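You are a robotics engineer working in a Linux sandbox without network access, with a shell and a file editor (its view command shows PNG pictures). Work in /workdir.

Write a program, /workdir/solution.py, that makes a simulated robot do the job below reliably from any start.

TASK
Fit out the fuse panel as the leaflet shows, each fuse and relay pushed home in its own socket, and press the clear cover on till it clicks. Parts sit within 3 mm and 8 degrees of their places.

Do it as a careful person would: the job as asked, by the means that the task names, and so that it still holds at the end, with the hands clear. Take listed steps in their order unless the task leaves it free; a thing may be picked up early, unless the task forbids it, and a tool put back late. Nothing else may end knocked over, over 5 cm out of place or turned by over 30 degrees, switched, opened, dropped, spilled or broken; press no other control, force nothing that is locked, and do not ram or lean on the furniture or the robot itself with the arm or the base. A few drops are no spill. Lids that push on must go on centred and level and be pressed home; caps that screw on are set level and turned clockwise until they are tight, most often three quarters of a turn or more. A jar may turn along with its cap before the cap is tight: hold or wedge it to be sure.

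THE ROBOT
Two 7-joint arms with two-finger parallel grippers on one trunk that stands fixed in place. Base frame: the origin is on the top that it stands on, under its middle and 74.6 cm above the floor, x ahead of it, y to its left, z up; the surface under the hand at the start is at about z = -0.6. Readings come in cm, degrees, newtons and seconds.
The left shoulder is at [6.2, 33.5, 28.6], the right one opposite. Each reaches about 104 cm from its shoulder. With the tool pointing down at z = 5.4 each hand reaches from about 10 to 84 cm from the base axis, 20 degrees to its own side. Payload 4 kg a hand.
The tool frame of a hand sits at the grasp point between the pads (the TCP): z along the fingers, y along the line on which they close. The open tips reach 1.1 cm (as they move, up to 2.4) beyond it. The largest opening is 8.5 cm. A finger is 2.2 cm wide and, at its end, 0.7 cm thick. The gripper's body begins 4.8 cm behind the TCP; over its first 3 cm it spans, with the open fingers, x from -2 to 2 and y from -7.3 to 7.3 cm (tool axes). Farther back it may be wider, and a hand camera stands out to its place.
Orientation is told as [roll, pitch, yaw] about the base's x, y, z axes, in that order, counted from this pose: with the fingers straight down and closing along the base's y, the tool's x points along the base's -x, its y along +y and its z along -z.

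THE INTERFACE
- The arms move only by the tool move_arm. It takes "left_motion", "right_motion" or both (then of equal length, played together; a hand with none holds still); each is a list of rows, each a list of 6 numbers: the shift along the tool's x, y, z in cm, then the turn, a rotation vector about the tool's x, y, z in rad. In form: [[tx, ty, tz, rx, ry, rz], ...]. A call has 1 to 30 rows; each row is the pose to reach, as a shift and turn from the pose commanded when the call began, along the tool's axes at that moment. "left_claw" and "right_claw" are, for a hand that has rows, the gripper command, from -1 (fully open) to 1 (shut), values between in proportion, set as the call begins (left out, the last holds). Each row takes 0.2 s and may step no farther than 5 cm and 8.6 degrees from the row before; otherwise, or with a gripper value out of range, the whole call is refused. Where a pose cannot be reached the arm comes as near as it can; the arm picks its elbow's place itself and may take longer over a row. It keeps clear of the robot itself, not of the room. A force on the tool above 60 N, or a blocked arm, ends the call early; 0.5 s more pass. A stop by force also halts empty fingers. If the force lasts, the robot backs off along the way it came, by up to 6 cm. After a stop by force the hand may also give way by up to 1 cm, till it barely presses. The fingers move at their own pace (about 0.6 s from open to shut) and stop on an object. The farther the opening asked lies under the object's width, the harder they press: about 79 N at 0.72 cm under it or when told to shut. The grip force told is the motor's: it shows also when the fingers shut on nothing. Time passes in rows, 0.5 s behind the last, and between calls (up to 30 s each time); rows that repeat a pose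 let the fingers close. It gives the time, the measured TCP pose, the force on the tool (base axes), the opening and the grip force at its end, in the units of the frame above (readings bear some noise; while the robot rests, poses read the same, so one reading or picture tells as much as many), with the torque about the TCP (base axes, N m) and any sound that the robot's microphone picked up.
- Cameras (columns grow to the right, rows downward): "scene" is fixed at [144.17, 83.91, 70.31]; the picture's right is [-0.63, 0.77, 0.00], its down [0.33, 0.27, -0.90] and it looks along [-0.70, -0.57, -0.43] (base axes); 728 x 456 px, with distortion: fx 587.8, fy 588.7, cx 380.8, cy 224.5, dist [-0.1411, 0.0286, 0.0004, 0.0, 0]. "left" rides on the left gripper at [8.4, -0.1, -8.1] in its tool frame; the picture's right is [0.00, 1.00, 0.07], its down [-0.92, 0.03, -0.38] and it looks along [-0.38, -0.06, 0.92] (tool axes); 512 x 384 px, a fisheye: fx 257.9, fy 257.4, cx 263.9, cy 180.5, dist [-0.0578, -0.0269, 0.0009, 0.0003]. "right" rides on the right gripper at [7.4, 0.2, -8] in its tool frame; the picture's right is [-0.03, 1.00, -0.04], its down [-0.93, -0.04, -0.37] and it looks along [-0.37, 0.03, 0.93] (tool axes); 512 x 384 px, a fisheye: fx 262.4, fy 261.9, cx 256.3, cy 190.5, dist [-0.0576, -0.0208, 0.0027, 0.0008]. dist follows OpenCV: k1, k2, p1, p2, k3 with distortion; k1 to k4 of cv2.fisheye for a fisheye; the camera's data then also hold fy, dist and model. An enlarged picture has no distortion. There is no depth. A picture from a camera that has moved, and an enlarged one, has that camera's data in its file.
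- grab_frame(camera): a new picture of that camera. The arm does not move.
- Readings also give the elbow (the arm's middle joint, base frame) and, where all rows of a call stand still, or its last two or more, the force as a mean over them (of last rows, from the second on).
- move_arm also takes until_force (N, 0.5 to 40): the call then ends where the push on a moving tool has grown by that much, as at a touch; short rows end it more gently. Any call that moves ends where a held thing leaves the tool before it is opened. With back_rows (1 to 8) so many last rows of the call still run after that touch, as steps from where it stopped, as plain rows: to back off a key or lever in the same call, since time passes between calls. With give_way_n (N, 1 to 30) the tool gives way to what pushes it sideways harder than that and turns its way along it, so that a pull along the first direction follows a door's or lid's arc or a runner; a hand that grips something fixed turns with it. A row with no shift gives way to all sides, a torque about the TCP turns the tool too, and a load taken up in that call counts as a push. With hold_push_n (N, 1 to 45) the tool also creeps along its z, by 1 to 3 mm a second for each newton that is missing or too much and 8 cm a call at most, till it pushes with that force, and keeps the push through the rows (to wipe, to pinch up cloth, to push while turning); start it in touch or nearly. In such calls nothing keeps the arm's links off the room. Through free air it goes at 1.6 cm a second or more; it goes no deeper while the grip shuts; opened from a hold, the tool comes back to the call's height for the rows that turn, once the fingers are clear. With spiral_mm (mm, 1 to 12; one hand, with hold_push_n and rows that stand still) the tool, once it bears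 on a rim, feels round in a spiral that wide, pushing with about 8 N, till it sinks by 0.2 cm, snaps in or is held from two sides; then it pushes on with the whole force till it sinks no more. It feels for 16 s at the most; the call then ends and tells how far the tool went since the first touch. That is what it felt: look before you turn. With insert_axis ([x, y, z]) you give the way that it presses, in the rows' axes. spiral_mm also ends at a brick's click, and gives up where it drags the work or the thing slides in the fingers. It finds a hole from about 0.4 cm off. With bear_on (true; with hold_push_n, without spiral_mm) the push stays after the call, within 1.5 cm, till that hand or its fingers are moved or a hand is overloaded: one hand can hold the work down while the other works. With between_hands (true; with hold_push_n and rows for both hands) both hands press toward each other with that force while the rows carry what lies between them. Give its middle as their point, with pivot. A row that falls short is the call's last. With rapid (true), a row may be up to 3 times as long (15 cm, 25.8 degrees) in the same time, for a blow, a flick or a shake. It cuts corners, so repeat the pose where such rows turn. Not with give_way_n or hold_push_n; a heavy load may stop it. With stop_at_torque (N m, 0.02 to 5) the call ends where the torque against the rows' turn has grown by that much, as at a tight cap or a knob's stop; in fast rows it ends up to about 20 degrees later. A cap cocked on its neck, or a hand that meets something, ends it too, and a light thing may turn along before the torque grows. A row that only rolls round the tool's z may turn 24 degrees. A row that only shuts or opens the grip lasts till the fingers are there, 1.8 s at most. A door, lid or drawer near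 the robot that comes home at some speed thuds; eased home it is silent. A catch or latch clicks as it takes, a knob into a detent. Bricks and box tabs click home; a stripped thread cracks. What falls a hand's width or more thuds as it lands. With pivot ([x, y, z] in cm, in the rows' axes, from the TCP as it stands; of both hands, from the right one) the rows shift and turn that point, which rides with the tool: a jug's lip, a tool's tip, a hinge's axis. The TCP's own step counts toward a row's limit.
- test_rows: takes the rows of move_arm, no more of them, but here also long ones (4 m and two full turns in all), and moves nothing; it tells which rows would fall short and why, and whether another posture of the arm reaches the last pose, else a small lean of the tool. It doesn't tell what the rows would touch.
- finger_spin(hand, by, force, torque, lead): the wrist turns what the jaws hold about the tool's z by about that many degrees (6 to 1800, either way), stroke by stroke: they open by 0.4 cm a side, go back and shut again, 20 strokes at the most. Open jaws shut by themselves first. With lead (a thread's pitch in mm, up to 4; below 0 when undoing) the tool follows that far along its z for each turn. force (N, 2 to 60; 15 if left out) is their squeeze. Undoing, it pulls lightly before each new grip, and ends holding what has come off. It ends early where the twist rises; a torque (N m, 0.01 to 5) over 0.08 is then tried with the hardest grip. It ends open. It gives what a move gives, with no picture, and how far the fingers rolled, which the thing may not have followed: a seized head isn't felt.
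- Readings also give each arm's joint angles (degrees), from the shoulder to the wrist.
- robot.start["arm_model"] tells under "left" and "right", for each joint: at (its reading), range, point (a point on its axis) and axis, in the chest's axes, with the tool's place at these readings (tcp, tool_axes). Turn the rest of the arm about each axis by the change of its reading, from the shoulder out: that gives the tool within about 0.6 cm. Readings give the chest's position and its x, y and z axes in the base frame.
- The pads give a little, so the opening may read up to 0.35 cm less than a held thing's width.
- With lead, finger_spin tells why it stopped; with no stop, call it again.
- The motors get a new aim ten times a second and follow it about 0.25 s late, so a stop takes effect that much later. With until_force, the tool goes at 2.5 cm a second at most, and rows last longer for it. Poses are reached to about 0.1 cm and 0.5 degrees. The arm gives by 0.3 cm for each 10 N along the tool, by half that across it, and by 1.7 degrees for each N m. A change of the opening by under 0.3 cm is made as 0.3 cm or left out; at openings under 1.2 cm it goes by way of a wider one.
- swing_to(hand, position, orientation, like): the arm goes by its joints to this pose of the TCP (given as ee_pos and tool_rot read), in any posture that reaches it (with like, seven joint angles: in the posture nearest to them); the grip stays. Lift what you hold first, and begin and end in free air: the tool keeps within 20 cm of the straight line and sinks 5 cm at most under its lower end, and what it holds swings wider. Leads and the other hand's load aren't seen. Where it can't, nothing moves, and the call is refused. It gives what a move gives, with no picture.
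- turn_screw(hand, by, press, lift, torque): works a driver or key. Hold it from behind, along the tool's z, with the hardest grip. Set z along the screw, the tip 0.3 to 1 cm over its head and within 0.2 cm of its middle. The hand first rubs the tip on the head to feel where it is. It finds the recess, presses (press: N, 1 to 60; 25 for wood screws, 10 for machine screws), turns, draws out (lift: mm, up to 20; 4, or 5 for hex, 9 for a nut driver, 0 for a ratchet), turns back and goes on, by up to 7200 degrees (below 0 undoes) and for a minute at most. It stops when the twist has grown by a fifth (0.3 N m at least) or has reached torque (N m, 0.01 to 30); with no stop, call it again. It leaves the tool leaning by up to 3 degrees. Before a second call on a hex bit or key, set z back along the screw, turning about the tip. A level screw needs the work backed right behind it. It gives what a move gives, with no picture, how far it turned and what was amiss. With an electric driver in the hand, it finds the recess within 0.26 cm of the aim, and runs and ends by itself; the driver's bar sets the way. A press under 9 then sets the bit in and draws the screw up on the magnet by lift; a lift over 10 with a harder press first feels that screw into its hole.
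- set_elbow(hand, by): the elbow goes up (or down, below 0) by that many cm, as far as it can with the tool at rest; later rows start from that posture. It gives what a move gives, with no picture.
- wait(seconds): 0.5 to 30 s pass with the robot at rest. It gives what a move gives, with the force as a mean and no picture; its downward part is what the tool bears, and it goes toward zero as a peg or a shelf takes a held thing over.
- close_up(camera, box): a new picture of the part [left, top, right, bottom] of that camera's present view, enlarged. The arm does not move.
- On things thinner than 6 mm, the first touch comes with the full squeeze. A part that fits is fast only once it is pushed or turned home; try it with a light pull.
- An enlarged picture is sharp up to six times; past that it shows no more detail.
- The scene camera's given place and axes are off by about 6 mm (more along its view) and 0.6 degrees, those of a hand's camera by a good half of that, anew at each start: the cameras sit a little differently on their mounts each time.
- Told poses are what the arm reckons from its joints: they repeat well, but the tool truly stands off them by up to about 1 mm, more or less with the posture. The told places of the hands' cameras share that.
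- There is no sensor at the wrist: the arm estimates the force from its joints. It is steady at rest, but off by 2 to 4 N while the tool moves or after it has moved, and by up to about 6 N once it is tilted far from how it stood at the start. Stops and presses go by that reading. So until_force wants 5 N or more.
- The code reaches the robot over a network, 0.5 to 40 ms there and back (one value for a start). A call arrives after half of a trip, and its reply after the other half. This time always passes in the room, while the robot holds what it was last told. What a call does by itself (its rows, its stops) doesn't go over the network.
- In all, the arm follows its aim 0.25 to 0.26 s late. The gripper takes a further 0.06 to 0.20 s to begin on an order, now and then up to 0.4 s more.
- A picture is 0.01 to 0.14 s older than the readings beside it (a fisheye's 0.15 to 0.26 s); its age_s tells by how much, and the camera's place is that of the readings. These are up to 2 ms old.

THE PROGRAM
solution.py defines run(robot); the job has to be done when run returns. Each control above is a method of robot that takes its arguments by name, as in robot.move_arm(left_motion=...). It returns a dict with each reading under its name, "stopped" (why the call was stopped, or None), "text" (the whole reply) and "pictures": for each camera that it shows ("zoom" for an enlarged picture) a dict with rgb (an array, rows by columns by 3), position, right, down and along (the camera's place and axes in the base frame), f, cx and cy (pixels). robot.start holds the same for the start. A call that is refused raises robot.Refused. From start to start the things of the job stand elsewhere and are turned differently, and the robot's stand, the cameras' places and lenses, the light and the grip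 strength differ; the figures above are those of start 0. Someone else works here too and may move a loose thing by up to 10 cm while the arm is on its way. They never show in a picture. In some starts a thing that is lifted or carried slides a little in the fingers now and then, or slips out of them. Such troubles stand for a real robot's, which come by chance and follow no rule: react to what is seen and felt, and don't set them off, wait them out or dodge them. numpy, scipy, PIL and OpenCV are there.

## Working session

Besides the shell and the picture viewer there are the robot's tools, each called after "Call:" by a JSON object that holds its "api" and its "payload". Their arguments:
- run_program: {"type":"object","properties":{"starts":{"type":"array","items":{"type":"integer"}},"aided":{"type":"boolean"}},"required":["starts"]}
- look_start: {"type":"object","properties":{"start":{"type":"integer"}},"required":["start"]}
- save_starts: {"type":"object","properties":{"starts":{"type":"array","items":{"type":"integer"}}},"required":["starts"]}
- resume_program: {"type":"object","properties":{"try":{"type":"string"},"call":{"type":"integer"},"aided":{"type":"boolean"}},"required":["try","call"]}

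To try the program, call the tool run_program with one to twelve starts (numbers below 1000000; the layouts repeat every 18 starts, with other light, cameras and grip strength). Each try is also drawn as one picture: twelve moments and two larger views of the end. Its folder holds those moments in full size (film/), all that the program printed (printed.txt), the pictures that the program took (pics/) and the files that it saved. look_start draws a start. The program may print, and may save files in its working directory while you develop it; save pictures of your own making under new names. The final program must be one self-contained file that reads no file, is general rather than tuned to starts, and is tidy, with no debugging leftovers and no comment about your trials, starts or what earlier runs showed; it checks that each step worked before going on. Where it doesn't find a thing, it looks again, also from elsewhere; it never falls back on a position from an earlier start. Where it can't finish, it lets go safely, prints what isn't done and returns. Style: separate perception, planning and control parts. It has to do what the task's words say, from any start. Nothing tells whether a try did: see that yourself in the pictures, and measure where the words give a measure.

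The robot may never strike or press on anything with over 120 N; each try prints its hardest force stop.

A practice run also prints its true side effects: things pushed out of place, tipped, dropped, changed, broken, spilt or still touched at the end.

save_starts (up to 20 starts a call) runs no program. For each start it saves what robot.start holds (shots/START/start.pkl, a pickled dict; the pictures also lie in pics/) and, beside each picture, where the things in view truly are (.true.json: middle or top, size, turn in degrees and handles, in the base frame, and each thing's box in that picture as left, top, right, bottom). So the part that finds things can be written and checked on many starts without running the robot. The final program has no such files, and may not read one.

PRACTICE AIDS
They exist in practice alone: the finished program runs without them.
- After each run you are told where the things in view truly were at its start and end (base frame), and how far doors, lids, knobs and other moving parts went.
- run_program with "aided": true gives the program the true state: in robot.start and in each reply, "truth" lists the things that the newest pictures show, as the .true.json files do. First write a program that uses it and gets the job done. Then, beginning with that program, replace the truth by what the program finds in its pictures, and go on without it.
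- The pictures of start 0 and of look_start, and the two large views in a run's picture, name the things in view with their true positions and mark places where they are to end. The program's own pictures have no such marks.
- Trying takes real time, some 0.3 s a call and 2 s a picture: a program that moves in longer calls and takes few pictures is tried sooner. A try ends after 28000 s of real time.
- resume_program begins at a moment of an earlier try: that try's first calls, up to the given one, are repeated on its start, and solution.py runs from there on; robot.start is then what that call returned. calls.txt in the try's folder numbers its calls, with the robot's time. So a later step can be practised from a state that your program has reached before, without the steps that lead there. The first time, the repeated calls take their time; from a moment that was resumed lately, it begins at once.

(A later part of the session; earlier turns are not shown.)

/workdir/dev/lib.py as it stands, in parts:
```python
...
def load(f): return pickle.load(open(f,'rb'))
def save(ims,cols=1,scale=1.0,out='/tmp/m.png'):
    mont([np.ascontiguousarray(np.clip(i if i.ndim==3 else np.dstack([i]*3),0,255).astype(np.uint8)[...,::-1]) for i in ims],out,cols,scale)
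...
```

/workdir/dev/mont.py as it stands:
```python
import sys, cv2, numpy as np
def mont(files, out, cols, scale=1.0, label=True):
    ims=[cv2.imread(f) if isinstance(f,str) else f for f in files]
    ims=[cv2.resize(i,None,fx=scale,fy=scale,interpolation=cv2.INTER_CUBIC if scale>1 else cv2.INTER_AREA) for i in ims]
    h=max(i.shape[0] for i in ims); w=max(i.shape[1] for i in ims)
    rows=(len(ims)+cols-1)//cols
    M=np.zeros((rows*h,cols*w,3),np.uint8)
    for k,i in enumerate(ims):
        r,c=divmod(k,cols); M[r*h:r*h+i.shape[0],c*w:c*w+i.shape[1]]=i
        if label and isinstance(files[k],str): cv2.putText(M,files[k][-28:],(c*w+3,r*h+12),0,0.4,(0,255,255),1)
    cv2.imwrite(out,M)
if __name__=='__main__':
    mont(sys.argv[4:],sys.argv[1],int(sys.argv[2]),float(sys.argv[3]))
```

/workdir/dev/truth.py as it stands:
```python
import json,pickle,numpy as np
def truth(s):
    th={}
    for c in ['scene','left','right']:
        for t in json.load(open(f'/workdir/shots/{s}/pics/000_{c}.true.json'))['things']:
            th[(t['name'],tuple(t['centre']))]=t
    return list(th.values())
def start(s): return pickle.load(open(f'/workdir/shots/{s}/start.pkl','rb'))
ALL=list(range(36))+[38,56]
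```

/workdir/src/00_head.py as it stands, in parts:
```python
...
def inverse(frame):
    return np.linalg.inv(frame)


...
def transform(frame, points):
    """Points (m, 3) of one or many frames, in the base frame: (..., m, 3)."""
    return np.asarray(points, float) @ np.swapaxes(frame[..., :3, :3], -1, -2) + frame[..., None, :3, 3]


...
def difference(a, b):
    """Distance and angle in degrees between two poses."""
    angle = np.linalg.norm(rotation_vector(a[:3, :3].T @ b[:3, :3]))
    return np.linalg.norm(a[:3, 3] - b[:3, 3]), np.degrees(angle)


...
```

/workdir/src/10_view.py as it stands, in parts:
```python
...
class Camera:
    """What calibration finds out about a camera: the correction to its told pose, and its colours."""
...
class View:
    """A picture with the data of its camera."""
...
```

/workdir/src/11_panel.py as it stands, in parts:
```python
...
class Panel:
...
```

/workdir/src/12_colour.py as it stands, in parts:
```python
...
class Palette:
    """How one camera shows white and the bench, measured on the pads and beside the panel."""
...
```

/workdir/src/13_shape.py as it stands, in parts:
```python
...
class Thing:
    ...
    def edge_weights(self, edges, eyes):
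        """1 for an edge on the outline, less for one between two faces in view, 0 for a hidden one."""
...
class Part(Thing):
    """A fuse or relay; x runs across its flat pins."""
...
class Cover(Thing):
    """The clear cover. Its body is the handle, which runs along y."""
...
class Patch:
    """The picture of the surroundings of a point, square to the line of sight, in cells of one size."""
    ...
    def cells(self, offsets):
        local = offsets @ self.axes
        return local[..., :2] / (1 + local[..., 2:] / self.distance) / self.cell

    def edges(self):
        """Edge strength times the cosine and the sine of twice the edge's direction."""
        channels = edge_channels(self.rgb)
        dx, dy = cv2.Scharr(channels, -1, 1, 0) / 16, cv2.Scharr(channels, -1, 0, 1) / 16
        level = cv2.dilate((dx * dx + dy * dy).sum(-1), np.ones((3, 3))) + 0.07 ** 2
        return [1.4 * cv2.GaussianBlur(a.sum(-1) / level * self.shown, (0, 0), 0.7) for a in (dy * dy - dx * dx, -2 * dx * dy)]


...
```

Call:
{"api": "run_program", "payload": {"starts": [0,1], "aided": true}}

```text
start 0: the program ran to its end; ended at 6897 s after 3500 calls; force stops 1, the hardest at 63 N; side effects: none; picture: runs/014_start0/film.png
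truly, at the start (base frame, cm): fifty amp blade fuse middle [41.0, -7.1, 0.4], turned 175.0 degrees; twenty amp blade fuse middle [46.9, -16.7, -0.2], turned 38.0 degrees; thirty amp blade fuse middle [34.1, -12.1, -0.2], turned 167.0 degrees; sixty amp blade fuse middle [38.8, 23.2, -0.2], turned 137.0 degrees; forty amp blade fuse middle [58.9, 12.5, -0.2], turned 127.0 degrees; twenty amp blade fuse middle [16.0, 8.4, -0.2], turned -143.0 degrees; thirty amp blade fuse middle [17.1, -1.4, -0.2], turned -173.0 degrees; forty amp blade fuse middle [40.5, -16.8, -0.2], turned 6.0 degrees; twenty amp blade fuse middle [20.2, -9.7, -0.2], turned 76.0 degrees; fifty amp blade fuse middle [25.8, -20.5, -0.2], turned -54.0 degrees; thirty amp blade fuse middle [11.6, 0.5, -0.2], turned -28.0 degrees; sixty amp blade fuse middle [39.6, 15.6, -0.2], turned -105.0 degrees; pump relay middle [57.7, -17.6, 0.5], turned 36.0 degrees; fan relay middle [80.4, -24.5, 0.5], turned -41.0 degrees; horn relay middle [52.0, -10.2, 1.1], turned -96.0 degrees; fan relay middle [65.9, -19.9, 0.5], turned 150.0 degrees
truly, at the end (base frame, cm): 
 it did not snap in
2358 30 A: it did not snap in
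2367 30 A: it did not snap in
2376 30 A: it did not snap in
2403 30 A: it did not snap in
2412 30 A: it did not snap in
2421 30 A: it did not snap in
2430 30 A: it did not snap in
2439 30 A: it did not snap in
2448 30 A: it did not snap in
2457 30 A: it did not snap in
2466 30 A: it did not snap in
2475 30 A: it did not snap in
2484 30 A: it did not snap in
2493 30 A: it did not snap in
2502 30 A: it did not snap in
2511 30 A: it did not snap in
2512 30 A: a swing was refused: it found no way there; nothing moved
2521 30 A: a swing was refused: it found no way there; nothing moved
2551 30 A: it did not snap in
2560 30 A: it did not snap in
2569 30 A: it did not snap in
2578 30 A: it did not snap in
2587 30 A: it did not snap in
2596 30 A: it did not snap in
2605 30 A: it did not snap in
2614 30 A: it did not snap in
2661 40 A: it did not snap in
2670 40 A: it did not snap in
2679 40 A: it did not snap in
2688 40 A: it did not snap in
2697 40 A: it did not snap in
2706 40 A: it did not snap in
2715 40 A: it did not snap in
2724 40 A: it did not snap in
2733 40 A: it did not snap in
2742 40 A: it did not snap in
2751 40 A: it did not snap in
2760 40 A: it did not snap in
2798 40 A: it did not find its socket
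2828 40 A: it did not find its socket
2858 40 A: it did not find its socket
2920 50 A: it did not snap in
2929 50 A: it did not snap in
2938 50 A: it did not snap in
2947 50 A: it did not snap in
2956 50 A: it did not snap in
2965 50 A: it did not snap in
2974 50 A: it did not snap in
2983 50 A: it did not snap in
2992 50 A: it did not snap in
3001 50 A: it did not snap in
3010 50 A: it did not snap in
3038 50 A: it lies a little differently
3062 50 A: it did not snap in
3071 50 A: it did not snap in
3080 50 A: it did not snap in
3089 50 A: it did not snap in
3098 50 A: it did not snap in
3107 50 A: it did not snap in
3116 50 A: it did not snap in
3125 50 A: it did not snap in
3134 50 A: it did not snap in
3143 50 A: it did not snap in
3152 50 A: it did not snap in
3344 60 A: a swing was refused: it found no way there; nothing moved
3375 60 A: it did not snap in
3384 60 A: it did not snap in
3393 60 A: it did not snap in
3402 60 A: it did not snap in
3411 60 A: it did not snap in
3420 60 A: it did not snap in
3429 60 A: it did not snap in
3438 60 A: it did not snap in
3447 60 A: it did not snap in
3458 Not fitted: fan, fan, horn, 20 A, 20 A, 20 A, 30 A, 30 A, 40 A, 50 A, 60 A, cover
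3458 sim 6897 cpu 880

start 1: the program ran to its end; ended at 3203 s after 1870 calls; force stops 0; side effects: none; picture: runs/014_start1/film.png
truly, at the start (base frame, cm): fifty amp blade fuse middle [64.5, 60.5, -0.3], turned 138.0 degrees; twenty amp blade fuse middle [66.1, 27.7, -0.1], turned -66.0 degrees; thirty amp blade fuse middle [62.1, 15.0, -0.3], turned -80.0 degrees; sixty amp blade fuse middle [57.2, 46.8, -0.3], turned -12.0 degrees; forty amp blade fuse middle [51.3, 45.4, -0.3], turned 50.0 degrees; twenty amp blade fuse middle [72.2, 61.0, -0.3], turned 42.0 degrees; thirty amp blade fuse middle [37.8, 35.7, -0.3], turned 47.0 degrees; forty amp blade fuse middle [84.1, 54.0, -0.3], turned -2.0 degrees; twenty amp blade fuse middle [43.1, 21.7, 0.4], turned -139.0 degrees; fifty amp blade fuse middle [62.2, 54.4, -0.3], turned 17.0 degrees; thirty amp blade fuse middle [51.5, 12.0, -0.3], turned -85.0 degrees; sixty amp blade fuse middle [46.2, 42.5, -0.3], turned -5.0 degrees; pump relay middle [20.2, 3.6, 0.4], turned -141.0 degrees; fan relay middle [31.3, 30.9, 0.4], turned -33.0 degrees; horn relay middle [12.1, 23.1, 0.4], turned -148.0 degrees; fan relay middle [19.4, 24.2, 0.4], turned -95.0 degrees
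truly, at the end (base frame, cm): fifty amp blade fuse middle [54.0, 28.6, 2.9], turned -140.0 degrees; twenty amp blade fuse middle [60.8, 29.2, 2.9], turned -140.0 degrees; thirty amp blade fuse middle [54.4, 23.7, 2.9], turned 40.0 degrees; sixty amp blade fuse middle [56.5, 25.6, 2.9], turned 40.0 degrees; forty amp blade fuse middle [69.0, 19.7, -0.3], turned 30.0 degrees; twenty amp blade fuse middle [52.3, 21.9, 2.9], turned -140.0 degrees; thirty amp blade fuse middle [47.6, 23.2, 2.9], turned 40.0 degrees; forty amp blade fuse middle [58.7, 27.3, 2.9], turned -140.0 degrees; twenty amp blade fuse middle [65.0, 6.0, -0.3], turned -90.0 degrees; fifty amp blade fuse middle [50.2, 20.1, 2.9], turned 40.0 degrees; thirty amp blade fuse middle [56.1, 30.4, 2.9], turned -140.0 degrees; sixty amp blade fuse middle [58.2, 32.2, 2.9], turned -140.0 degrees; pump relay middle [45.2, 26.9, 3.5], turned -140.0 degrees; fan relay middle [48.4, 29.7, 3.1], turned 40.0 degrees; horn relay middle [57.0, 4.8, 0.4], turned 59.0 degrees; fan relay middle [54.9, 35.2, 3.1], turned -140.0 degrees
ay there; nothing moved
934 horn: a swing was refused: it found no way there; nothing moved
965 20 A: it did not snap in
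1014 20 A: it did not snap in
1045 20 A: a swing was refused: it found no way there; nothing moved
1059 20 A: a swing was refused: it found no way there; nothing moved
1073 20 A: a swing was refused: it found no way there; nothing moved
1087 20 A: a swing was refused: it found no way there; nothing moved
1101 20 A: a swing was refused: it found no way there; nothing moved
1115 20 A: a swing was refused: it found no way there; nothing moved
1129 20 A: a swing was refused: it found no way there; nothing moved
1143 20 A: a swing was refused: it found no way there; nothing moved
1157 20 A: a swing was refused: it found no way there; nothing moved
1171 20 A: a swing was refused: it found no way there; nothing moved
1185 20 A: a swing was refused: it found no way there; nothing moved
1199 20 A: a swing was refused: it found no way there; nothing moved
1213 20 A: a swing was refused: it found no way there; nothing moved
1241 30 A: a swing was refused: it found no way there; nothing moved
1287 30 A: it did not snap in
1336 30 A: it did not snap in
1345 30 A: it did not snap in
1354 30 A: it did not snap in
1363 30 A: it did not snap in
1372 30 A: it did not snap in
1415 40 A: a swing was refused: it found no way there; nothing moved
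1430 40 A: a swing was refused: it found no way there; nothing moved
1462 40 A: it did not snap in
1480 40 A: a swing was refused: it found no way there; nothing moved
1494 40 A: a swing was refused: it found no way there; nothing moved
1508 40 A: a swing was refused: it found no way there; nothing moved
1522 40 A: a swing was refused: it found no way there; nothing moved
1536 40 A: a swing was refused: it found no way there; nothing moved
1550 40 A: a swing was refused: it found no way there; nothing moved
1564 40 A: a swing was refused: it found no way there; nothing moved
1578 40 A: a swing was refused: it found no way there; nothing moved
1592 40 A: a swing was refused: it found no way there; nothing moved
1606 40 A: a swing was refused: it found no way there; nothing moved
1620 40 A: a swing was refused: it found no way there; nothing moved
1634 40 A: a swing was refused: it found no way there; nothing moved
1648 40 A: a swing was refused: it found no way there; nothing moved
1662 40 A: a swing was refused: it found no way there; nothing moved
1827 Not fitted: pump, horn, 20 A, 40 A, cover
1827 sim 3203 cpu 308
```

```bash
cd /workdir; grep '^##' runs/014_start1/log.txt | grep -v PRINT | cut -c4-130 | head -70
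```

```text
labels 50 20 30 60 40 20 30 40 20 50 30 60 pump fan horn fan cover [52.79 27.95  2.31] 0.931 -0.86
inspect 20 A q0.60 3 [43.6 22.2  0.4] vs twenty d[ 0.03  0.14 -0.02] tilt 91/90 0
inspect horn q0.67 3 [20.6  4.   0.3] vs pump d[-0.    0.07 -0.13] tilt 90/90 0.0
inspect pump q0.57 3 [12.6 23.4  0.3] vs horn d[ 0.01  0.03 -0.13] tilt 90/90 0.0
inspect 20 A q0.73 3 [66.3 27.2 -0.3] vs twenty d[-0.02  0.01 -0.09] tilt 99/98 0
plan pump [20.6  4.   0.3] left insert y tilt 45 cost 16
look pump q0.68 dtip[-0.01  0.   -0.15] rot[-0.3  0.1  0. ] vs pump d[-0.12 -0.03 -0.14] tilt 90/90
hand pump q0.56 dtip[-0.04 -0.04 -0.18] rot[ -0.6 -14.2   0. ] vs pump d[-0.3  -0.19 -0.6 ] tilt 105/90
plan pump [42.7 -7.6  0.3] left insert y tilt 50 cost 14
look pump q0.69 dtip[ 0.   -0.34  0.33] rot[-14.5  -0.   -0. ] vs pump d[-0.1  -0.11 -0.14] tilt 90/90
plan pump [43.1 -7.4  0.3] left insert y tilt 50 cost 14
look pump q0.67 dtip[-0.   -0.01 -0.  ] rot[-0.6  0.   0. ] vs pump d[-0.1  -0.12 -0.14] tilt 90/90
hand pump q0.57 dtip[-0.05  0.04 -0.28] rot[ -0.7 -19.    0.2] vs pump d[-0.3  -0.33 -0.76] tilt 109/90
plan pump [48.  -8.   0.3] left insert y tilt 50 cost 14
look pump q0.68 dtip[ 0.   -0.52  0.2 ] rot[-11.   0.  -0.] vs pump d[-0.06 -0.08 -0.14] tilt 90/90
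plan pump [48.  -7.8  0.3] left insert y tilt 55 cost 14
look pump q0.71 dtip[ 0.   -0.03 -0.03] rot[-0.5 -0.  -0. ] vs pump d[-0.09 -0.08 -0.14] tilt 90/90
hand pump q0.57 dtip[ 0.07 -0.   -0.36] rot[ -0.8 -18.9   0. ] vs pump d[-0.35 -0.43 -0.67] tilt 109/90
hand pump q0.54 dtip[-0.01 -0.   -0.06] rot[-0.1 -0.   0. ] vs pump d[ 0.65  0.53 -0.39] tilt 0/19
tip pump [-0.16 -0.03 -0.28] 
socket pump q0.36 dtip[-0.09  0.01  0.41] rot[ 0.8  4.  -0.2] vs pump d[0.46 0.36 0.01] tilt 4/18
home pump 2.43 
inspect pump q0.47 3 [45.2 26.9  4.1] vs pump d[0.04 0.01 0.88] tilt 178/1 0.0
inspect pump q0.21 3 [48.8 31.2  4.7] vs pump d[3.73 3.97 0.62] tilt 35/1 0.0
inspect pump q0.23 3 [52.5 33.9  5.7] vs pump d[7.22 6.57 2.03] tilt 94/1 0.0
inspect pump q0.34 3 [45.2 26.7  4. ] vs pump d[ 0.17 -0.18  0.8 ] tilt 172/1 0.0
inspect pump q0.25 3 [49.7 31.1  4.7] vs pump d[4.82 4.42 1.44] tilt 143/1 0.0
inspect pump q0.47 0 [18.2 94.3  0.3] vs fifty d[-46.48  34.28   0.56] tilt 90/90 0
inspect pump q0.42 3 [45.1 26.9  4.1] vs pump d[ 0.03  0.01 -0.1 ] tilt 2/1 0.0
inspect pump q0.42 3 [45.1 27.   4.2] vs pump d[ 0.06  0.17 -0.03] tilt 4/1 0.0
inspect pump q0.38 3 [45.  27.1  4.3] vs pump d[-0.17  0.29  0.12] tilt 13/1 0.0
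inspect pump q0.20 3 [49.9 20.4  4.6] vs twenty d[ 7.23 -1.62  4.14] tilt 83/90 0.0
inspect pump q0.51 3 [45.1 27.   4.2] vs pump d[ 0.03  0.06 -0.03] tilt 1/1 0.0
inspect pump q0.42 3 [45.2 26.9  4.1] vs pump d[ 0.07 -0.05 -0.08] tilt 3/1 0.0
inspect pump q0.25 3 [41.2 25.6  0.4] vs twenty d[-1.66  3.43  0.04] tilt 90/90 0.0
inspect pump q0.20 3 [11.6 -5.3  0.3] vs horn d[ -0.83 -27.96  -0.14] tilt 90/90 0.0
inspect pump q0.32 3 [45.7 26.5  3.7] vs pump d[ 0.24 -0.05  0.14] tilt 110/1 0.0
inspect pump q0.32 3 [11.6 -5.3  0.4] vs horn d[ -0.51 -28.5   -0.51] tilt 8/90 0.0
inspect pump q0.53 3 [45.2 27.   4.2] vs pump d[ 0.08  0.07 -0.01] tilt 2/1 0.0
plan pump [45.2 27.   4.2] left insert y tilt 2 cost 1
look pump q0.68 dtip[ 0.01 -0.06 -0.  ] rot[ 0.   0.1 -0.5] vs pump d[ 0.13  0.03 -0.01] tilt 2/1
hand pump q0.46 dtip[-0.16  0.01 -0.29] rot[ 0.2 -3.4  0.1] vs pump d[-0.05 -0.04 -0.27] tilt 4/1
hand pump q0.41 dtip[ 0.03 -0.01 -0.03] rot[ 0.1 -0.  -0. ] vs pump d[-0.1  -0.09 -0.35] tilt 0/3
tip pump [-0.14 -0.02 -0.65] 
socket pump q0.66 dtip[ 0.03 -0.05  0.36] rot[-0.2  1.  -0.3] vs pump d[ 0.06 -0.03  0.  ] tilt 1/3
home pump 0.27 
plan fan [19.5 24.7  0.3] left relocate y tilt 50 cost 9
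look fan q0.72 dtip[0.   0.06 0.13] rot[ 0.6 -0.  -0. ] vs fan d[ 0.06  0.12 -0.14] tilt 90/90
hand fan q0.65 dtip[ 0.01 -0.02 -0.06] rot[-0.5 -0.1  0.1] vs fan d[ 0.07  0.16 -0.15] tilt 90/90
plan fan [56.9  4.5  0.3] left insert y tilt 55 cost 17
look fan q0.00 dtip[0.   0.93 2.6 ] rot[86.8  0.  -0. ] vs fan d[ 0.89 -6.07 -0.14] tilt 90/90
inspect fan q0.68 3 [55.9 11.9  0.3] vs fan d[ 0.02  0.05 -0.13] tilt 90/90 0
plan fan [30.9 31.3  0.3] left relocate y tilt 20 cost 5
look fan q0.73 dtip[ 0.   -0.06  0.02] rot[ 0.2 -0.  -0. ] vs fan d[-0.    0.03 -0.14] tilt 90/90
hand fan q0.67 dtip[-0.02  0.    0.01] rot[ 0.   0.8 -0.1] vs fan d[-0.08  0.04 -0.13] tilt 89/90
plan fan [54.1  2.1  0.3] left insert y tilt 55 cost 15
look fan q0.76 dtip[ 0.   -0.01 -0.23] rot[ 0. -0. -0.] vs fan d[-0.12 -0.14 -0.14] tilt 90/90
hand fan q0.64 dtip[-0.01 -0.02  0.04] rot[ 0.3  0.2 -0.1] vs fan d[-0.08 -0.04 -0.19] tilt 90/90
hand fan q0.55 dtip[ 0.03  0.01 -0.04] rot[ 0.2  0.1 -0.1] vs fan d[-0.13 -0.1  -0.15] tilt 0/1
tip fan [-0.21 -0.05 -0.46] 
socket fan q0.57 dtip[-0.06 -0.02 -0.04] rot[ 0.  -0.4  0.1] vs fan d[-0.   -0.02 -0.21] tilt 0/0
home fan 0.57 
socket fan q0.55 dtip[-0.06 -0.02 -0.11] rot[-0.   0.6  0.1] vs fan d[ 0.03  0.   -0.17] tilt 1/1
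home fan 0.52 
socket fan q0.55 dtip[-0.08 -0.04 -0.24] rot[-0.1  1.2  0.1] vs fan d[ 0.04 -0.01 -0.21] tilt 1/2
home fan 0.19 heard: snap
plan fan [55.9 11.9  0.3] left insert y tilt 55 cost 16
look fan q0.75 dtip[-0.01 -0.04 -0.15] rot[0.5 0.1 0. ] vs fan d[-0.11 -0.05 -0.14] tilt 90/90
hand fan q0.64 dtip[-0.01 -0.02  0.02] rot[ 0.5  0.5 -0.2] vs fan d[-0.12 -0.08 -0.12] tilt 90/90
hand fan q0.53 dtip[ 0.05 -0.01 -0.09] rot[ 0.2 -0.7 -0.1] vs fan d[ 0.07  0.13 -0.1 ] tilt 1/3
```

```bash
cd /workdir; for s in 0 1; do grep -E '^## (home|tip)' runs/014_start$s/log.txt | sed 's/## //; s/heard: //; s/home .. A//; s/home [a-z]* //' | tr -s ' ' | tr '\n' ';' | sed 's/tip/\ntip/g' | cut -c1-150; echo; done
```

```text
tip pump [ 0.06 0.05 -0.39] ;-0.07 snap;
tip fan [ 0.06 0.06 -0.39] ;
tip fan [-0.23 0.24 2.37] ;
tip fan [0.05 0.18 2.39] ;
tip fan [-0.32 0.13 2.39] ;
tip horn [-0.1 0.04 -0.81] ;
tip horn [ 0.11 -0.02 -0.61] ;0.4 ;0.48 ;0.49 ;0.4 ;0.4 ;0.47 ;0.44 ;0.4 ;0.42 ;0.48 ;0.45 ;
tip 30 A [-0.42 -0. -0.62] ; 0.53 ; 0.63 ; 0.53 ; 0.58 ; 0.58 ; 0.57 ; 0.51 ; 0.61 ; 0.54 ; 0.55 ; 0.55 ; 0.62 ;
tip 30 A [-0. 0.05 -0.63] ; 0.51 ; 0.55 ; 0.53 ; 0.54 ; 0.56 ; 0.54 ; 0.55 ; 0.56 ; 0.58 ; 0.59 ; 0.52 ; 0.59 ; 0.57 ;
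tip 30 A [-0.03 0.05 -0.73] ; 0.39 ; 0.44 ; 0.47 ; 0.43 ; 0.43 ; 0.48 ; 0.46 ; 0.47 ; 0.27 snap;
tip 40 A [ 0.01 0.05 -0.68] ; 0.49 ; 0.51 ; 0.52 ; 0.49 ; 0.5 ; 0.58 ; 0.5 ; 0.55 ; 0.51 ; 0.51 ; 0.54 ; 0.5 ;
tip 40 A [-0.07 0.38 1.64] ;
tip 40 A [-0.1 0.23 1.61] ;
tip 40 A [-0.29 0.31 1.57] ;
tip 40 A [0.4 0.27 1.3 ] ;
tip 40 A [-0.01 0.16 1.13] ;
tip 40 A [-0.4 -0.68 1.1 ] ;
tip 40 A [-0.01 0.09 1.64] ;
tip 40 A [0.25 0.15 1.61] ;
tip 40 A [-0.2 0.31 1.6 ] ;
tip 40 A [-0.3 -0.12 1.53] ;
tip 40 A [-0.08 0. -0.43] ; -0.06 snap;
tip 50 A [-0.07 0.04 -0.57] ; 0.56 ; 0.61 ; 0.63 ; 0.59 ; 0.62 ; 0.63 ; 0.65 ; 0.59 ; 0.58 ; 0.61 ; 0.56 ; 0.48 snap;
tip 50 A [-0.03 -0.02 -0.63] ; 0.51 ; 0.55 ; 0.55 ; 0.56 ; 0.54 ; 0.58 ; 0.53 ; 0.54 ; 0.58 ; 0.57 ; 0.58 ;
tip 60 A [-0.02 0.03 -0.62] ; 0.47 ; 0.61 ; 0.59 ; 0.52 ; 0.6 ; 0.54 ; 0.63 ; 0.59 ; 0.5 ; 0.46 snap;


tip pump [-0.16 -0.03 -0.28] ;2.43 ;
tip pump [-0.14 -0.02 -0.65] ;0.27 ;
tip fan [-0.21 -0.05 -0.46] ;0.57 ;0.52 ;0.19 snap;
tip fan [-0.06 -0.01 -0.51] ;0.48 ;0.11 snap;
tip 20 A [-0.09 -0.05 -0.67] ; 0.39 ; 0.13 snap;
tip 20 A [ 0.01 0.02 -0.62] ; 0.45 ; 0.12 snap;
tip 30 A [-0.23 -0.02 -0.52] ; 0.58 ; 0.12 snap;
tip 30 A [-0.21 -0.01 -0.59] ; 0.52 ; 0.52 ; 0.57 ; 0.57 ; 0.61 ; 0.22 snap;
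tip 30 A [-0.02 0.01 -0.59] ; 0.07 snap;
tip 40 A [-0.01 -0.03 -0.6 ] ; 0.48 ; 0.09 snap;
tip 50 A [-0.16 0.07 -0.55] ; 0.06 snap;
tip 50 A [-0.05 -0.04 -0.58] ; 0.13 snap;
tip 60 A [-0.23 0.02 -0.5 ] ; 0.05 snap;
tip 60 A [-0. 0.01 -0.5 ] ; 0.02 snap;
```

```bash
cd /workdir; ls -l --time-style=full-iso runs/014_start0/log.txt runs/014_start1/log.txt runs/014_start0/solution.py| cut -c25-; cat > dev/lg.sh <<'E'
#!/bin/bash
# lg.sh run from to
awk -v a=$2 -v b=$3 '/^[0-9]/{n=$1} n>=a && n<=b' /workdir/runs/$1/log.txt | sed "s/move_arm/mv/; s/'position': \[[^]]*\], //; s/'like': \[[^]]*\]//; s/left_//g; s/'//g; s/{} //; s/ \[\]$//; s/, / /g" | cut -c1-${4:-260}
E
chmod +x dev/lg.sh; grep -n -B1 '^## home' runs/014_start1/log.txt | grep -v '^--' | sed -n '5,16p' | sed "s/'//g; s/q\[[^]]*\]//" | cut -c1-420; grep -i 'stopped' runs/014_start0/log.txt | grep -v hold_push | sed "s/'//g" | cut -c1-330 | head -5
```

```text
 533152 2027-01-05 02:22:14.375361138 +0000 runs/014_start0/log.txt
 101409 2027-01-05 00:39:52.933883785 +0000 runs/014_start0/solution.py
 252885 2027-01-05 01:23:51.968606978 +0000 runs/014_start1/log.txt
364-688 t=1273.6 move_arm left {hold_push_n: 42, spiral_mm: 2} -> [48.41, 29.7, 6.0] [0.3, -0.3, 131.0] F[-6.1, 0.3, 8.7] op 2.2 69.6  [the left tool went since the first touch: [0.02, 0.01, -0.06]]
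365:## home fan 0.57 
375-697 t=1298.5 move_arm left {hold_push_n: 42, spiral_mm: 2} -> [48.45, 29.7, 5.95] [0.3, -0.1, 130.9] F[-6.5, -2.6, 8.5] op 2.24 69.8  [the left tool went since the first touch: [0.01, 0.0, -0.08]]
376:## home fan 0.52 
386-706 t=1322.4 move_arm left {hold_push_n: 42, spiral_mm: 2} -> [48.26, 29.77, 5.62] [-1.2, 1.4, 130.4] F[1.5, -0.9, 0.4] op 2.24 70.0  [the left tool went since the first touch: [-0.14, -0.01, -0.41], heard: snap, stopped in row 3 (left hand): it sank and bears again, or is held from two sides; the commanded pose is now the measured one]
387:## home fan 0.19 heard: snap
414-731 t=1396.5 move_arm left {hold_push_n: 42, spiral_mm: 2} -> [54.91, 35.23, 5.91] [0.1, -0.2, 130.9] F[-5.0, -1.4, 8.9] op 2.24 69.6  [the left tool went since the first touch: [0.0, 0.0, -0.07]]
415:## home fan 0.48 
425-740 t=1415.9 move_arm left {hold_push_n: 42, spiral_mm: 2} -> [54.81, 35.32, 5.54] [-0.1, 1.6, 130.4] F[-1.3, 0.1, 4.2] op 2.24 70.1  [the left tool went since the first touch: [-0.1, 0.07, -0.41], heard: snap, stopped in row 3 (left hand): it sank and bears again, or is held from two sides; the commanded pose is now the measured one]
426:## home fan 0.11 heard: snap
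678-963 t=1718.8 move_arm left {hold_push_n: 42, spiral_mm: 2} -> [52.31, 21.95, 5.67] [-0.2, 0.2, 131.6] F[1.6, -1.4, 7.2] op 0.8 69.5  [the left tool went since the first touch: [-0.07, -0.01, -0.1]]
679:## home 20 A 0.39 
271 t=485.6 swing_to left {position: [51.44, 11.18, 12.14], like: [47.6, 46.08, -0.0, 88.13, 41.76, 66.87, -132.42]} -> [55.5, 2.06, 12.06] [4.6, 33.4, -131.0] F[-1.0, 0.0, -2.5] op 0.0 55.4 q[52, 47, 5, 81, 36, 57, -118] [stopped (left hand): the held thing left the tool; the commanded pose is now the measured one]
## PRINT fan: a swing fell short: stopped (left hand): the held thing left the tool; the commanded pose is now the measured one
314 t=587.8 move_arm left {} -> [53.81, -6.17, 8.46] [-1.2, -48.6, -4.1] F[-4.1, -0.4, 0.9] op 2.7 78.1 q[57, 47, 2, 107, 104, 35, 32] [stops so far: 1, the hardest at 63 N, stopped in row 3 (left hand): the force on the tool passed its limit at 63 N (the readings are from after the stop); the commanded pose is now the measured 
318 t=611.1 move_arm left {until_force: 7} -> [54.08, -5.92, 8.46] [-1.1, -48.4, -4.1] F[-3.0, -0.3, -1.2] op 2.7 78.5 q[56, 47, 1, 107, 104, 35, 33] [stops so far: 1, the hardest at 63 N, "stopped in row 3 (left hand): the force on the tool changed by as much as was asked; the commanded pose now lies on the rows line, as far al
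1757 t=3118.7 swing_to left {position: [11.35, -8.48, 11.04], like: [64.81, 40.59, -22.76, 92.72, 9.34, 63.66, -29.53]} -> [11.42, -8.44, 11.04] [0.0, -15.3, 120.1] F[0.6, -0.9, -1.2] op 0.0 58.7 q[65, 40, -23, 93, 9, 64, -30] [stops so far: 1, the hardest at 63 N, stopped (left hand): the held thing left the tool; the commanded
```

View /workdir/runs/014_start1/film.png

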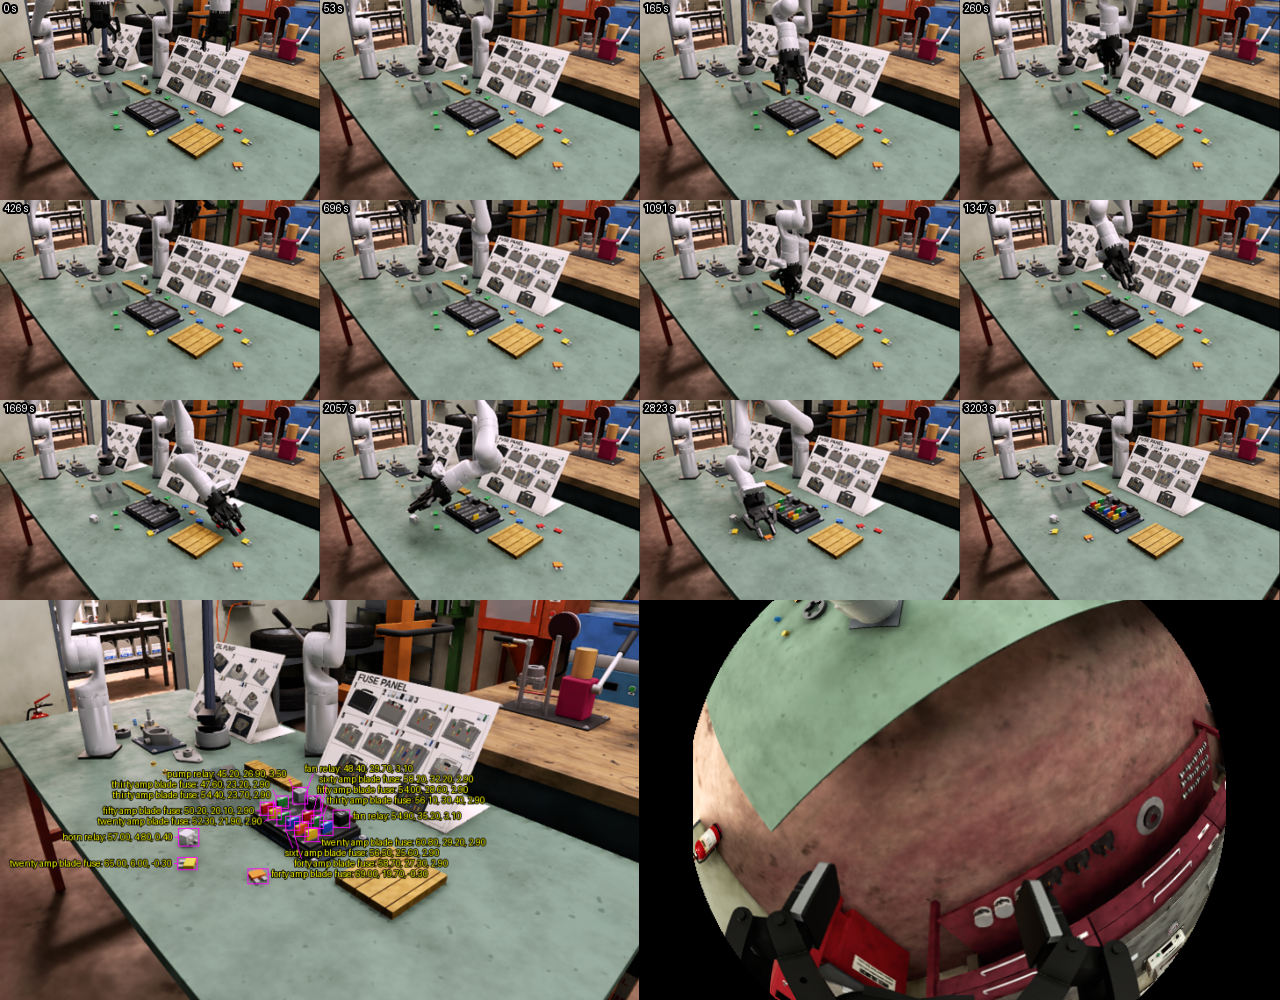

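```bash
cd /workdir; dev/lg.sh 014_start0 264 272 200; echo ...; dev/lg.sh 014_start0 286 318 190 | grep -v '^[0-9]* t=[0-9.]* mv left ->'; grep -B3 REFUSED runs/014_start1/log.txt | sed "s/'//g" | grep -v PRINT | cut -c1-250 | sed -n '1,8p'; grep -c REFUSED runs/014_start*/log.txt; grep -i refus runs/014_start1/calls.txt | cut -c1-300 | sed -n '1p;20p;40p'
```

```text
265 t=474.1 mv left -> [64.76 -19.2 5.63] [0.0 20.1 150.2] F[-1.7 -0.8 -0.5] op 4.03 0.0 q[44 67 1 43 5 51 -16]
266 t=476.0 mv left {until_force: 9} -> [65.79 -19.84 2.37] [0.0 20.2 150.2] F[-1.7 -0.9 -0.6] op 4.03 0.0 q[43 71 1 39 5 51 -16]
267 t=477.1 mv left {claw: 1.0} -> [65.74 -19.77 2.33] [0.0 20.2 150.2] F[-1.5 -1.3 -0.6] op 2.7 78.9 q[43 71 1 39 5 50 -16]
268 t=479.0 mv left -> [65.8 -19.82 11.36] [0.0 20.0 150.3] F[-2.9 -1.1 -2.2] op 2.7 78.9 q[43 66 0 34 5 61 -15]
## hand fan q0.65 dtip[-0.21  0.03 -0.56] rot[ -0.5 -20.    0.1] vs fan d[-0.63  0.28 -0.74] tilt 110/90
270 t=481.6 swing_to left -> [64.88 -18.81 20.57] [12.9 18.1 -174.3] F[-2.7 -0.8 -2.0] op 2.7 78.3 q[43 58 0 35 5 65 -48]
271 t=485.6 swing_to left -> [55.5 2.06 12.06] [4.6 33.4 -131.0] F[-1.0 0.0 -2.5] op 0.0 55.4 q[52 47 5 81 36 57 -118] [stopped (left hand): the held thing left the tool; the commanded pose is now the
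## PRINT fan: a swing fell short: stopped (left hand): the held thing left the tool; the commanded pose is now the measured one
## PRINT Laying it down: it has slipped out of the fingers
## PRINT Laying it down: it has slipped out of the fingers
...
286 t=516.5 swing_to left -> [48.04 -6.37 11.84] [-36.7 27.2 173.8] F[-1.6 1.4 -1.1] op 3.99 0.1 q[71 60 18 61 26 79 -71]
289 t=519.9 swing_to left -> [53.04 -8.46 12.69] [-5.5 0.3 -173.9] F[-0.7 -0.2 -1.0] op 3.99 0.0 q[46 55 7 51 -2 77 -47]
290 t=522.3 swing_to left -> [58.1 7.12 17.92] [24.3 -20.4 -175.6] F[-0.1 -0.9 1.0] op 3.99 0.0 q[11 51 -1 59 -28 84 -14]
## inspect fan q0.53 3 [58.1  1.7  3.8] vs fan d[-0.09 -0.09 -0.01] tilt 91/90 0
## plan fan [58.1  1.7  3.8] left insert y tilt 46 cost 17
293 t=529.1 swing_to left -> [63.64 -2.47 15.48] [17.6 27.1 177.0] F[-2.9 -2.1 -2.2] op 3.99 0.0 q[30 39 0 89 -12 21 -12]
294 t=532.0 swing_to left -> [52.81 4.92 14.37] [0.1 45.7 148.6] F[-2.7 -1.1 -1.7] op 3.99 0.0 q[30 30 -1 129 2 -24 0]
295 t=533.5 mv left {claw: 0.06} -> [52.81 4.96 10.27] [0.1 45.7 148.6] F[-3.4 -1.0 -1.9] op 3.99 0.2 q[30 36 0 130 1 -32 0]
## look fan q0.45 dtip[-0.    0.05 -0.  ] rot[-0.1  0.1  0. ] vs fan d[-0.06 -0.05 -0.01] tilt 91/90
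298 t=536.4 mv left {until_force: 9} -> [57.11 2.35 5.45] [0.1 45.7 148.2] F[-2.8 -0.6 -1.2] op 3.99 0.1 q[30 46 -1 121 2 -33 0]
299 t=537.5 mv left {claw: 1.0} -> [57.11 2.35 5.42] [0.1 45.7 148.2] F[-3.2 -0.7 -1.7] op 2.7 78.8 q[30 46 -1 121 2 -33 0]
## hand fan q0.59 dtip[-0.02  0.01 -0.02] rot[ 0.4  0.2 -0.1] vs fan d[-0.04 -0.02  0.04] tilt 91/90
302 t=542.5 swing_to left -> [47.51 -16.44 14.66] [-37.0 9.1 55.1] F[-2.2 -0.4 -1.1] op 2.7 79.1 q[50 36 -2 102 46 5 26]
303 t=546.6 swing_to left -> [53.85 -6.07 14.63] [0.8 -44.7 -5.6] F[-3.6 -0.4 -2.7] op 2.7 79.1 q[55 39 0 103 81 33 60]
## hand fan q0.58 dtip[ 0.06  0.01 -0.07] rot[-0.3 -1.9  0.2] vs fan d[-0.15 -0.01  0.04] tilt 0/0
307 t=566.2 mv left {hold_push_n: 9 spiral_mm: 4} -> [54.05 -6.29 8.51] [0.1 -45.9 -5.4] F[-3.3 -1.8 5.7] op 2.7 78.8 q[57 46 2 105 97 32 41] [the left tool went since the first touch: [-0.1
## tip fan [-0.23  0.24  2.37] 
## hand fan q0.58 dtip[-0.02 -0.    0.  ] rot[-0.5 -0.2  0.2] vs fan d[-0.1  -0.09 -0.01] tilt 1/2
311 t=585.2 mv left {hold_push_n: 9 spiral_mm: 4} -> [53.76 -6.18 8.52] [-0.2 -45.9 -5.4] F[-2.0 -3.5 5.3] op 2.7 79.2 q[56 46 2 106 99 32 40] [the left tool went since the first touch: [-0.
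## tip fan [0.05 0.18 2.39] 
## hand fan q0.58 dtip[-0.02  0.01 -0.03] rot[-0.3 -0.   0.2] vs fan d[-0.16 -0.1  -0.02] tilt 1/2
315 t=604.7 mv left {hold_push_n: 9 spiral_mm: 4} -> [53.95 -6.06 8.47] [-1.6 -48.7 -5.1] F[-6.3 -0.9 5.9] op 2.7 78.7 q[56 47 1 108 108 35 30] [the left tool went since the first touch: [0.
## tip fan [-0.32  0.13  2.39] 
## PRINT fan: it did not find its socket
REFUSED swing_to it found no way there; nothing moved
## PRINT Laying it down: a swing was refused: it found no way there; nothing moved
REFUSED swing_to it found no way there; nothing moved
## PRINT Laying it down: a swing was refused: it found no way there; nothing moved
318 t=611.1 mv left {until_force: 7} -> [54.08 -5.92 8.46] [-1.1 -48.4 -4.1] F[-3.0 -0.3 -1.2] op 2.7 78.5 q[56 47 1 107 104 35 33] [stops so far: 1 the hardest at 63 N "stopped in row 3 (le
764 t=1463.4 move_arm left {left_claw: 1.0} -> [56.26, 3.72, 1.84] [-0.4, 55.2, -120.4] F[1.8, -0.1, -1.0] op 2.6 70.1 q[55, 73, 2, 59, -133, -81, 44] []
765 t=1465.3 move_arm left {} -> [56.29, 3.7, 10.83] [0.0, 55.1, -120.3] F[2.1, 0.7, -3.1] op 2.6 69.6 q[54, 64, 1, 61, -132, -86, 49] []
## hand horn q0.67 dtip[-0.   -0.03  0.03] rot[ 0.4  0.2 -0.2] vs horn d[ 0.1   0.07 -0.15] tilt 90/90
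REFUSED swing_to it found no way there; nothing moved
--
778 t=1479.1 move_arm left {left_claw: 1.0} -> [56.37, 3.52, 1.85] [0.0, 55.2, -120.7] F[2.4, -0.3, -2.4] op 2.6 69.7 q[55, 73, 2, 59, -132, -81, 44] []
779 t=1481.0 move_arm left {} -> [56.3, 3.48, 10.86] [0.0, 55.2, -120.7] F[1.6, -0.4, -2.7] op 2.6 70.0 q[55, 64, 2, 61, -132, -85, 49] []
## hand horn q0.67 dtip[-0.   -0.02  0.05] rot[ 0.4  0.1 -0.2] vs horn d[ 0.09  0.11 -0.13] tilt 90/90
runs/014_start0/log.txt:42
runs/014_start1/log.txt:43
```

```bash
cd /workdir/dev; cat >> lib.py <<'E'
def unpack2(d):
    v=View.__new__(View); v.__dict__.update(d); v.rgb=cv2.imdecode(d['rgb'],1); v.camera=Camera(); v.camera.mount=d['camera'][0]
    v.camera.palette=Palette.__new__(Palette); v.camera.palette.__dict__.update(d['camera'][1]); return v
class Rec: pass
def recs(run,tag):
    for f in sorted(_g.glob(f'/workdir/runs/{run}/v*_{tag}.pkl')):
        r=Rec(); r.__dict__.update(load(f)); r.n=int(os.path.basename(f)[1:5]); r.run=f.split('/')[-2]; r.views=[unpack2(v) for v in r.views]; r.panel=Panel(*r.panel)
        if hasattr(r,'thing'):
            k,h,F=r.thing; r.thing=Cover(r.panel.scale) if k=='cover' else Part(k,r.panel.scale,h); r.thing.frame=F
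        yield r
def rec(run,tag,n): return next(r for r in recs(run,tag) if r.n>=n)
def text(im,t): cv2.putText(im,str(t),(2,11),0,.38,(255,255,0),1); return im
E
cat > t27.py <<'E'
from lib import *
ims=[]
for run in ('014_start1','014_start0'):
  R=[r for r in recs(run,'hand')]
  pick=[r for r in R if not r.thing.is_fuse][:6]+[r for r in R if r.thing.is_fuse][:3]
  for r in pick:
    for F in (r.ref,r.F): 
        P=Patch(r.views[0],r.ref[:3,3],125,.024); im=P.rgb.copy(); w=r.thing.edge_weights(r.thing.edges,transform(inverse(F),[r.views[0].position]))
    for F,c in ((r.ref,(0,255,255)),(r.F,(255,0,0))):
        for u in P.cells(transform(F,r.thing.edges[w>0,0])-r.ref[:3,3])+125: cv2.circle(im,(int(u[0]+.5),int(u[1]+.5)),0,c,1)
    ims.append(text(im,f'{r.n} {difference(r.F,r.ref)[1]:.0f}'))
save(ims,6)
E
python t27.py; cd ..; grep -B2 -h REFUSED runs/014_start*/log.txt | grep -E '^[0-9]' | sed 's/.*-> //; s/F\[.*op//' | awk '{k=int(substr($1,2)/2)" "int($2/2); if(!(k in s)){s[k]=1; print}}' | cut -c1-120; grep '^## socket' runs/014_start*/log.txt | awk '{print}' | grep -E 'q0.[0-3]' | cut -c10-140
```

```text
[54.02, -5.9, 14.01] [-1.2, -48.4, -4.0] s so far: 1, the hardest at 63 N']
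[36.93, -13.6, 16.1] [-32.1, 15.5, -5.7] s so far: 1, the hardest at 63 N']
[17.51, 9.57, 10.75] [-0.1, 55.0, 37.0] s so far: 1, the hardest at 63 N']
[65.92, -9.14, 38.17] [19.1, -62.3, -53.5] s so far: 1, the hardest at 63 N']
[35.9, -11.25, 14.67] [-33.3, 19.9, 19.6] s so far: 1, the hardest at 63 N']
[43.54, -16.21, 17.94] [-42.3, 21.5, 15.3] s so far: 1, the hardest at 63 N']
[61.44, 14.48, 15.28] [21.2, 11.2, -79.4] s so far: 1, the hardest at 63 N']
[57.87, -7.57, 15.61] [8.4, -35.6, -56.9] s so far: 1, the hardest at 63 N']
[19.14, -14.98, 10.86] [-0.2, 49.9, 60.2] s so far: 1, the hardest at 63 N']
[57.78, 11.92, 14.46] [10.4, 8.7, -65.4] s so far: 1, the hardest at 63 N']
[57.02, -10.57, 15.81] [-3.4, -35.9, -46.7] s so far: 1, the hardest at 63 N']
[50.6, -26.7, 48.67] [29.8, -59.8, -97.3] s so far: 1, the hardest at 63 N']
[12.53, -10.76, 10.72] [0.0, 55.1, 29.9] s so far: 1, the hardest at 63 N']
[19.33, -16.57, 10.46] [-31.7, 25.6, 14.4] s so far: 1, the hardest at 63 N']
[45.9, -15.97, 43.48] [14.2, -48.2, -80.9] s so far: 1, the hardest at 63 N']
[15.12, -18.23, 10.74] [-0.2, 54.9, 59.7] s so far: 1, the hardest at 63 N']
[41.25, -27.72, 47.82] [15.8, -62.3, -88.0] s so far: 1, the hardest at 63 N']
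[34.41, -12.6, 14.26] [-34.5, 27.9, 38.9] s so far: 1, the hardest at 63 N']
[45.63, -16.0, 43.29] [13.5, -47.8, -80.2] s so far: 1, the hardest at 63 N']
[50.39, 12.51, 12.85] [7.0, 11.5, -63.7] s so far: 1, the hardest at 63 N']
[46.83, -11.33, 15.38] [-9.6, -31.9, -43.0] s so far: 1, the hardest at 63 N']
[38.49, -14.4, 15.08] [-39.3, 25.6, 37.3] s so far: 1, the hardest at 63 N']
[46.48, -31.09, 50.81] [29.9, -64.5, -99.2] s so far: 1, the hardest at 63 N']
[12.8, -6.91, 10.73] [-0.2, 55.1, 30.3] s so far: 1, the hardest at 63 N']
[53.73, -34.98, 42.46] [-62.0, -47.6, -15.4] s so far: 1, the hardest at 63 N']
[32.08, -11.65, 10.96] [-0.1, 45.0, 166.8] s so far: 1, the hardest at 63 N']
[55.23, 12.73, 10.86] [0.0, 49.8, 120.1] s so far: 1, the hardest at 63 N']
[56.29, 3.7, 10.83] [0.0, 55.1, -120.3]  2.6 69.6 q[54, 64, 1, 61, -132, -86, 49] []
[64.96, 7.69, 10.54] [0.0, 55.1, 90.0]  2.68 69.9 q[0, 59, 1, 74, 116, -67, -52] []
[65.01, 8.05, 10.54] [0.0, 55.0, 89.7]  2.68 69.9 q[0, 60, 1, 74, 117, -68, -52] []
[81.0, 8.56, 16.37] [-51.3, 12.1, 62.2]  2.72 69.9 q[10, 50, 1, 80, 92, -22, -1] []
[81.94, 54.11, 10.54] [0.2, 55.1, 178.1]  2.72 69.6 q[-28, 56, -8, 84, 60, -19, -37] []
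[50.27, 44.03, 10.69] [0.3, 44.9, -129.7]  2.72 69.3 q[-3, 36, -18, 132, -75, -50, 21] []
[67.16, 18.58, 10.49] [0.2, 55.0, -149.9]  2.72 69.7 q[36, 50, 3, 101, -89, -46, 36] []
start0/log.txt:## socket fan q0.29 dtip[0.26 0.03 0.15] rot[ 0.5 -4.1  2.3] vs fan d[-0.05 -0.1   0.16] tilt 4/7
start0/log.txt:## socket horn q0.28 dtip[-0.1   0.08 -0.27] rot[1.2 2.  1.8] vs horn d[-0.39 -0.35 -1.08] tilt 2/0
start1/log.txt:## socket pump q0.36 dtip[-0.09  0.01  0.41] rot[ 0.8  4.  -0.2] vs pump d[0.46 0.36 0.01] tilt 4/18
```

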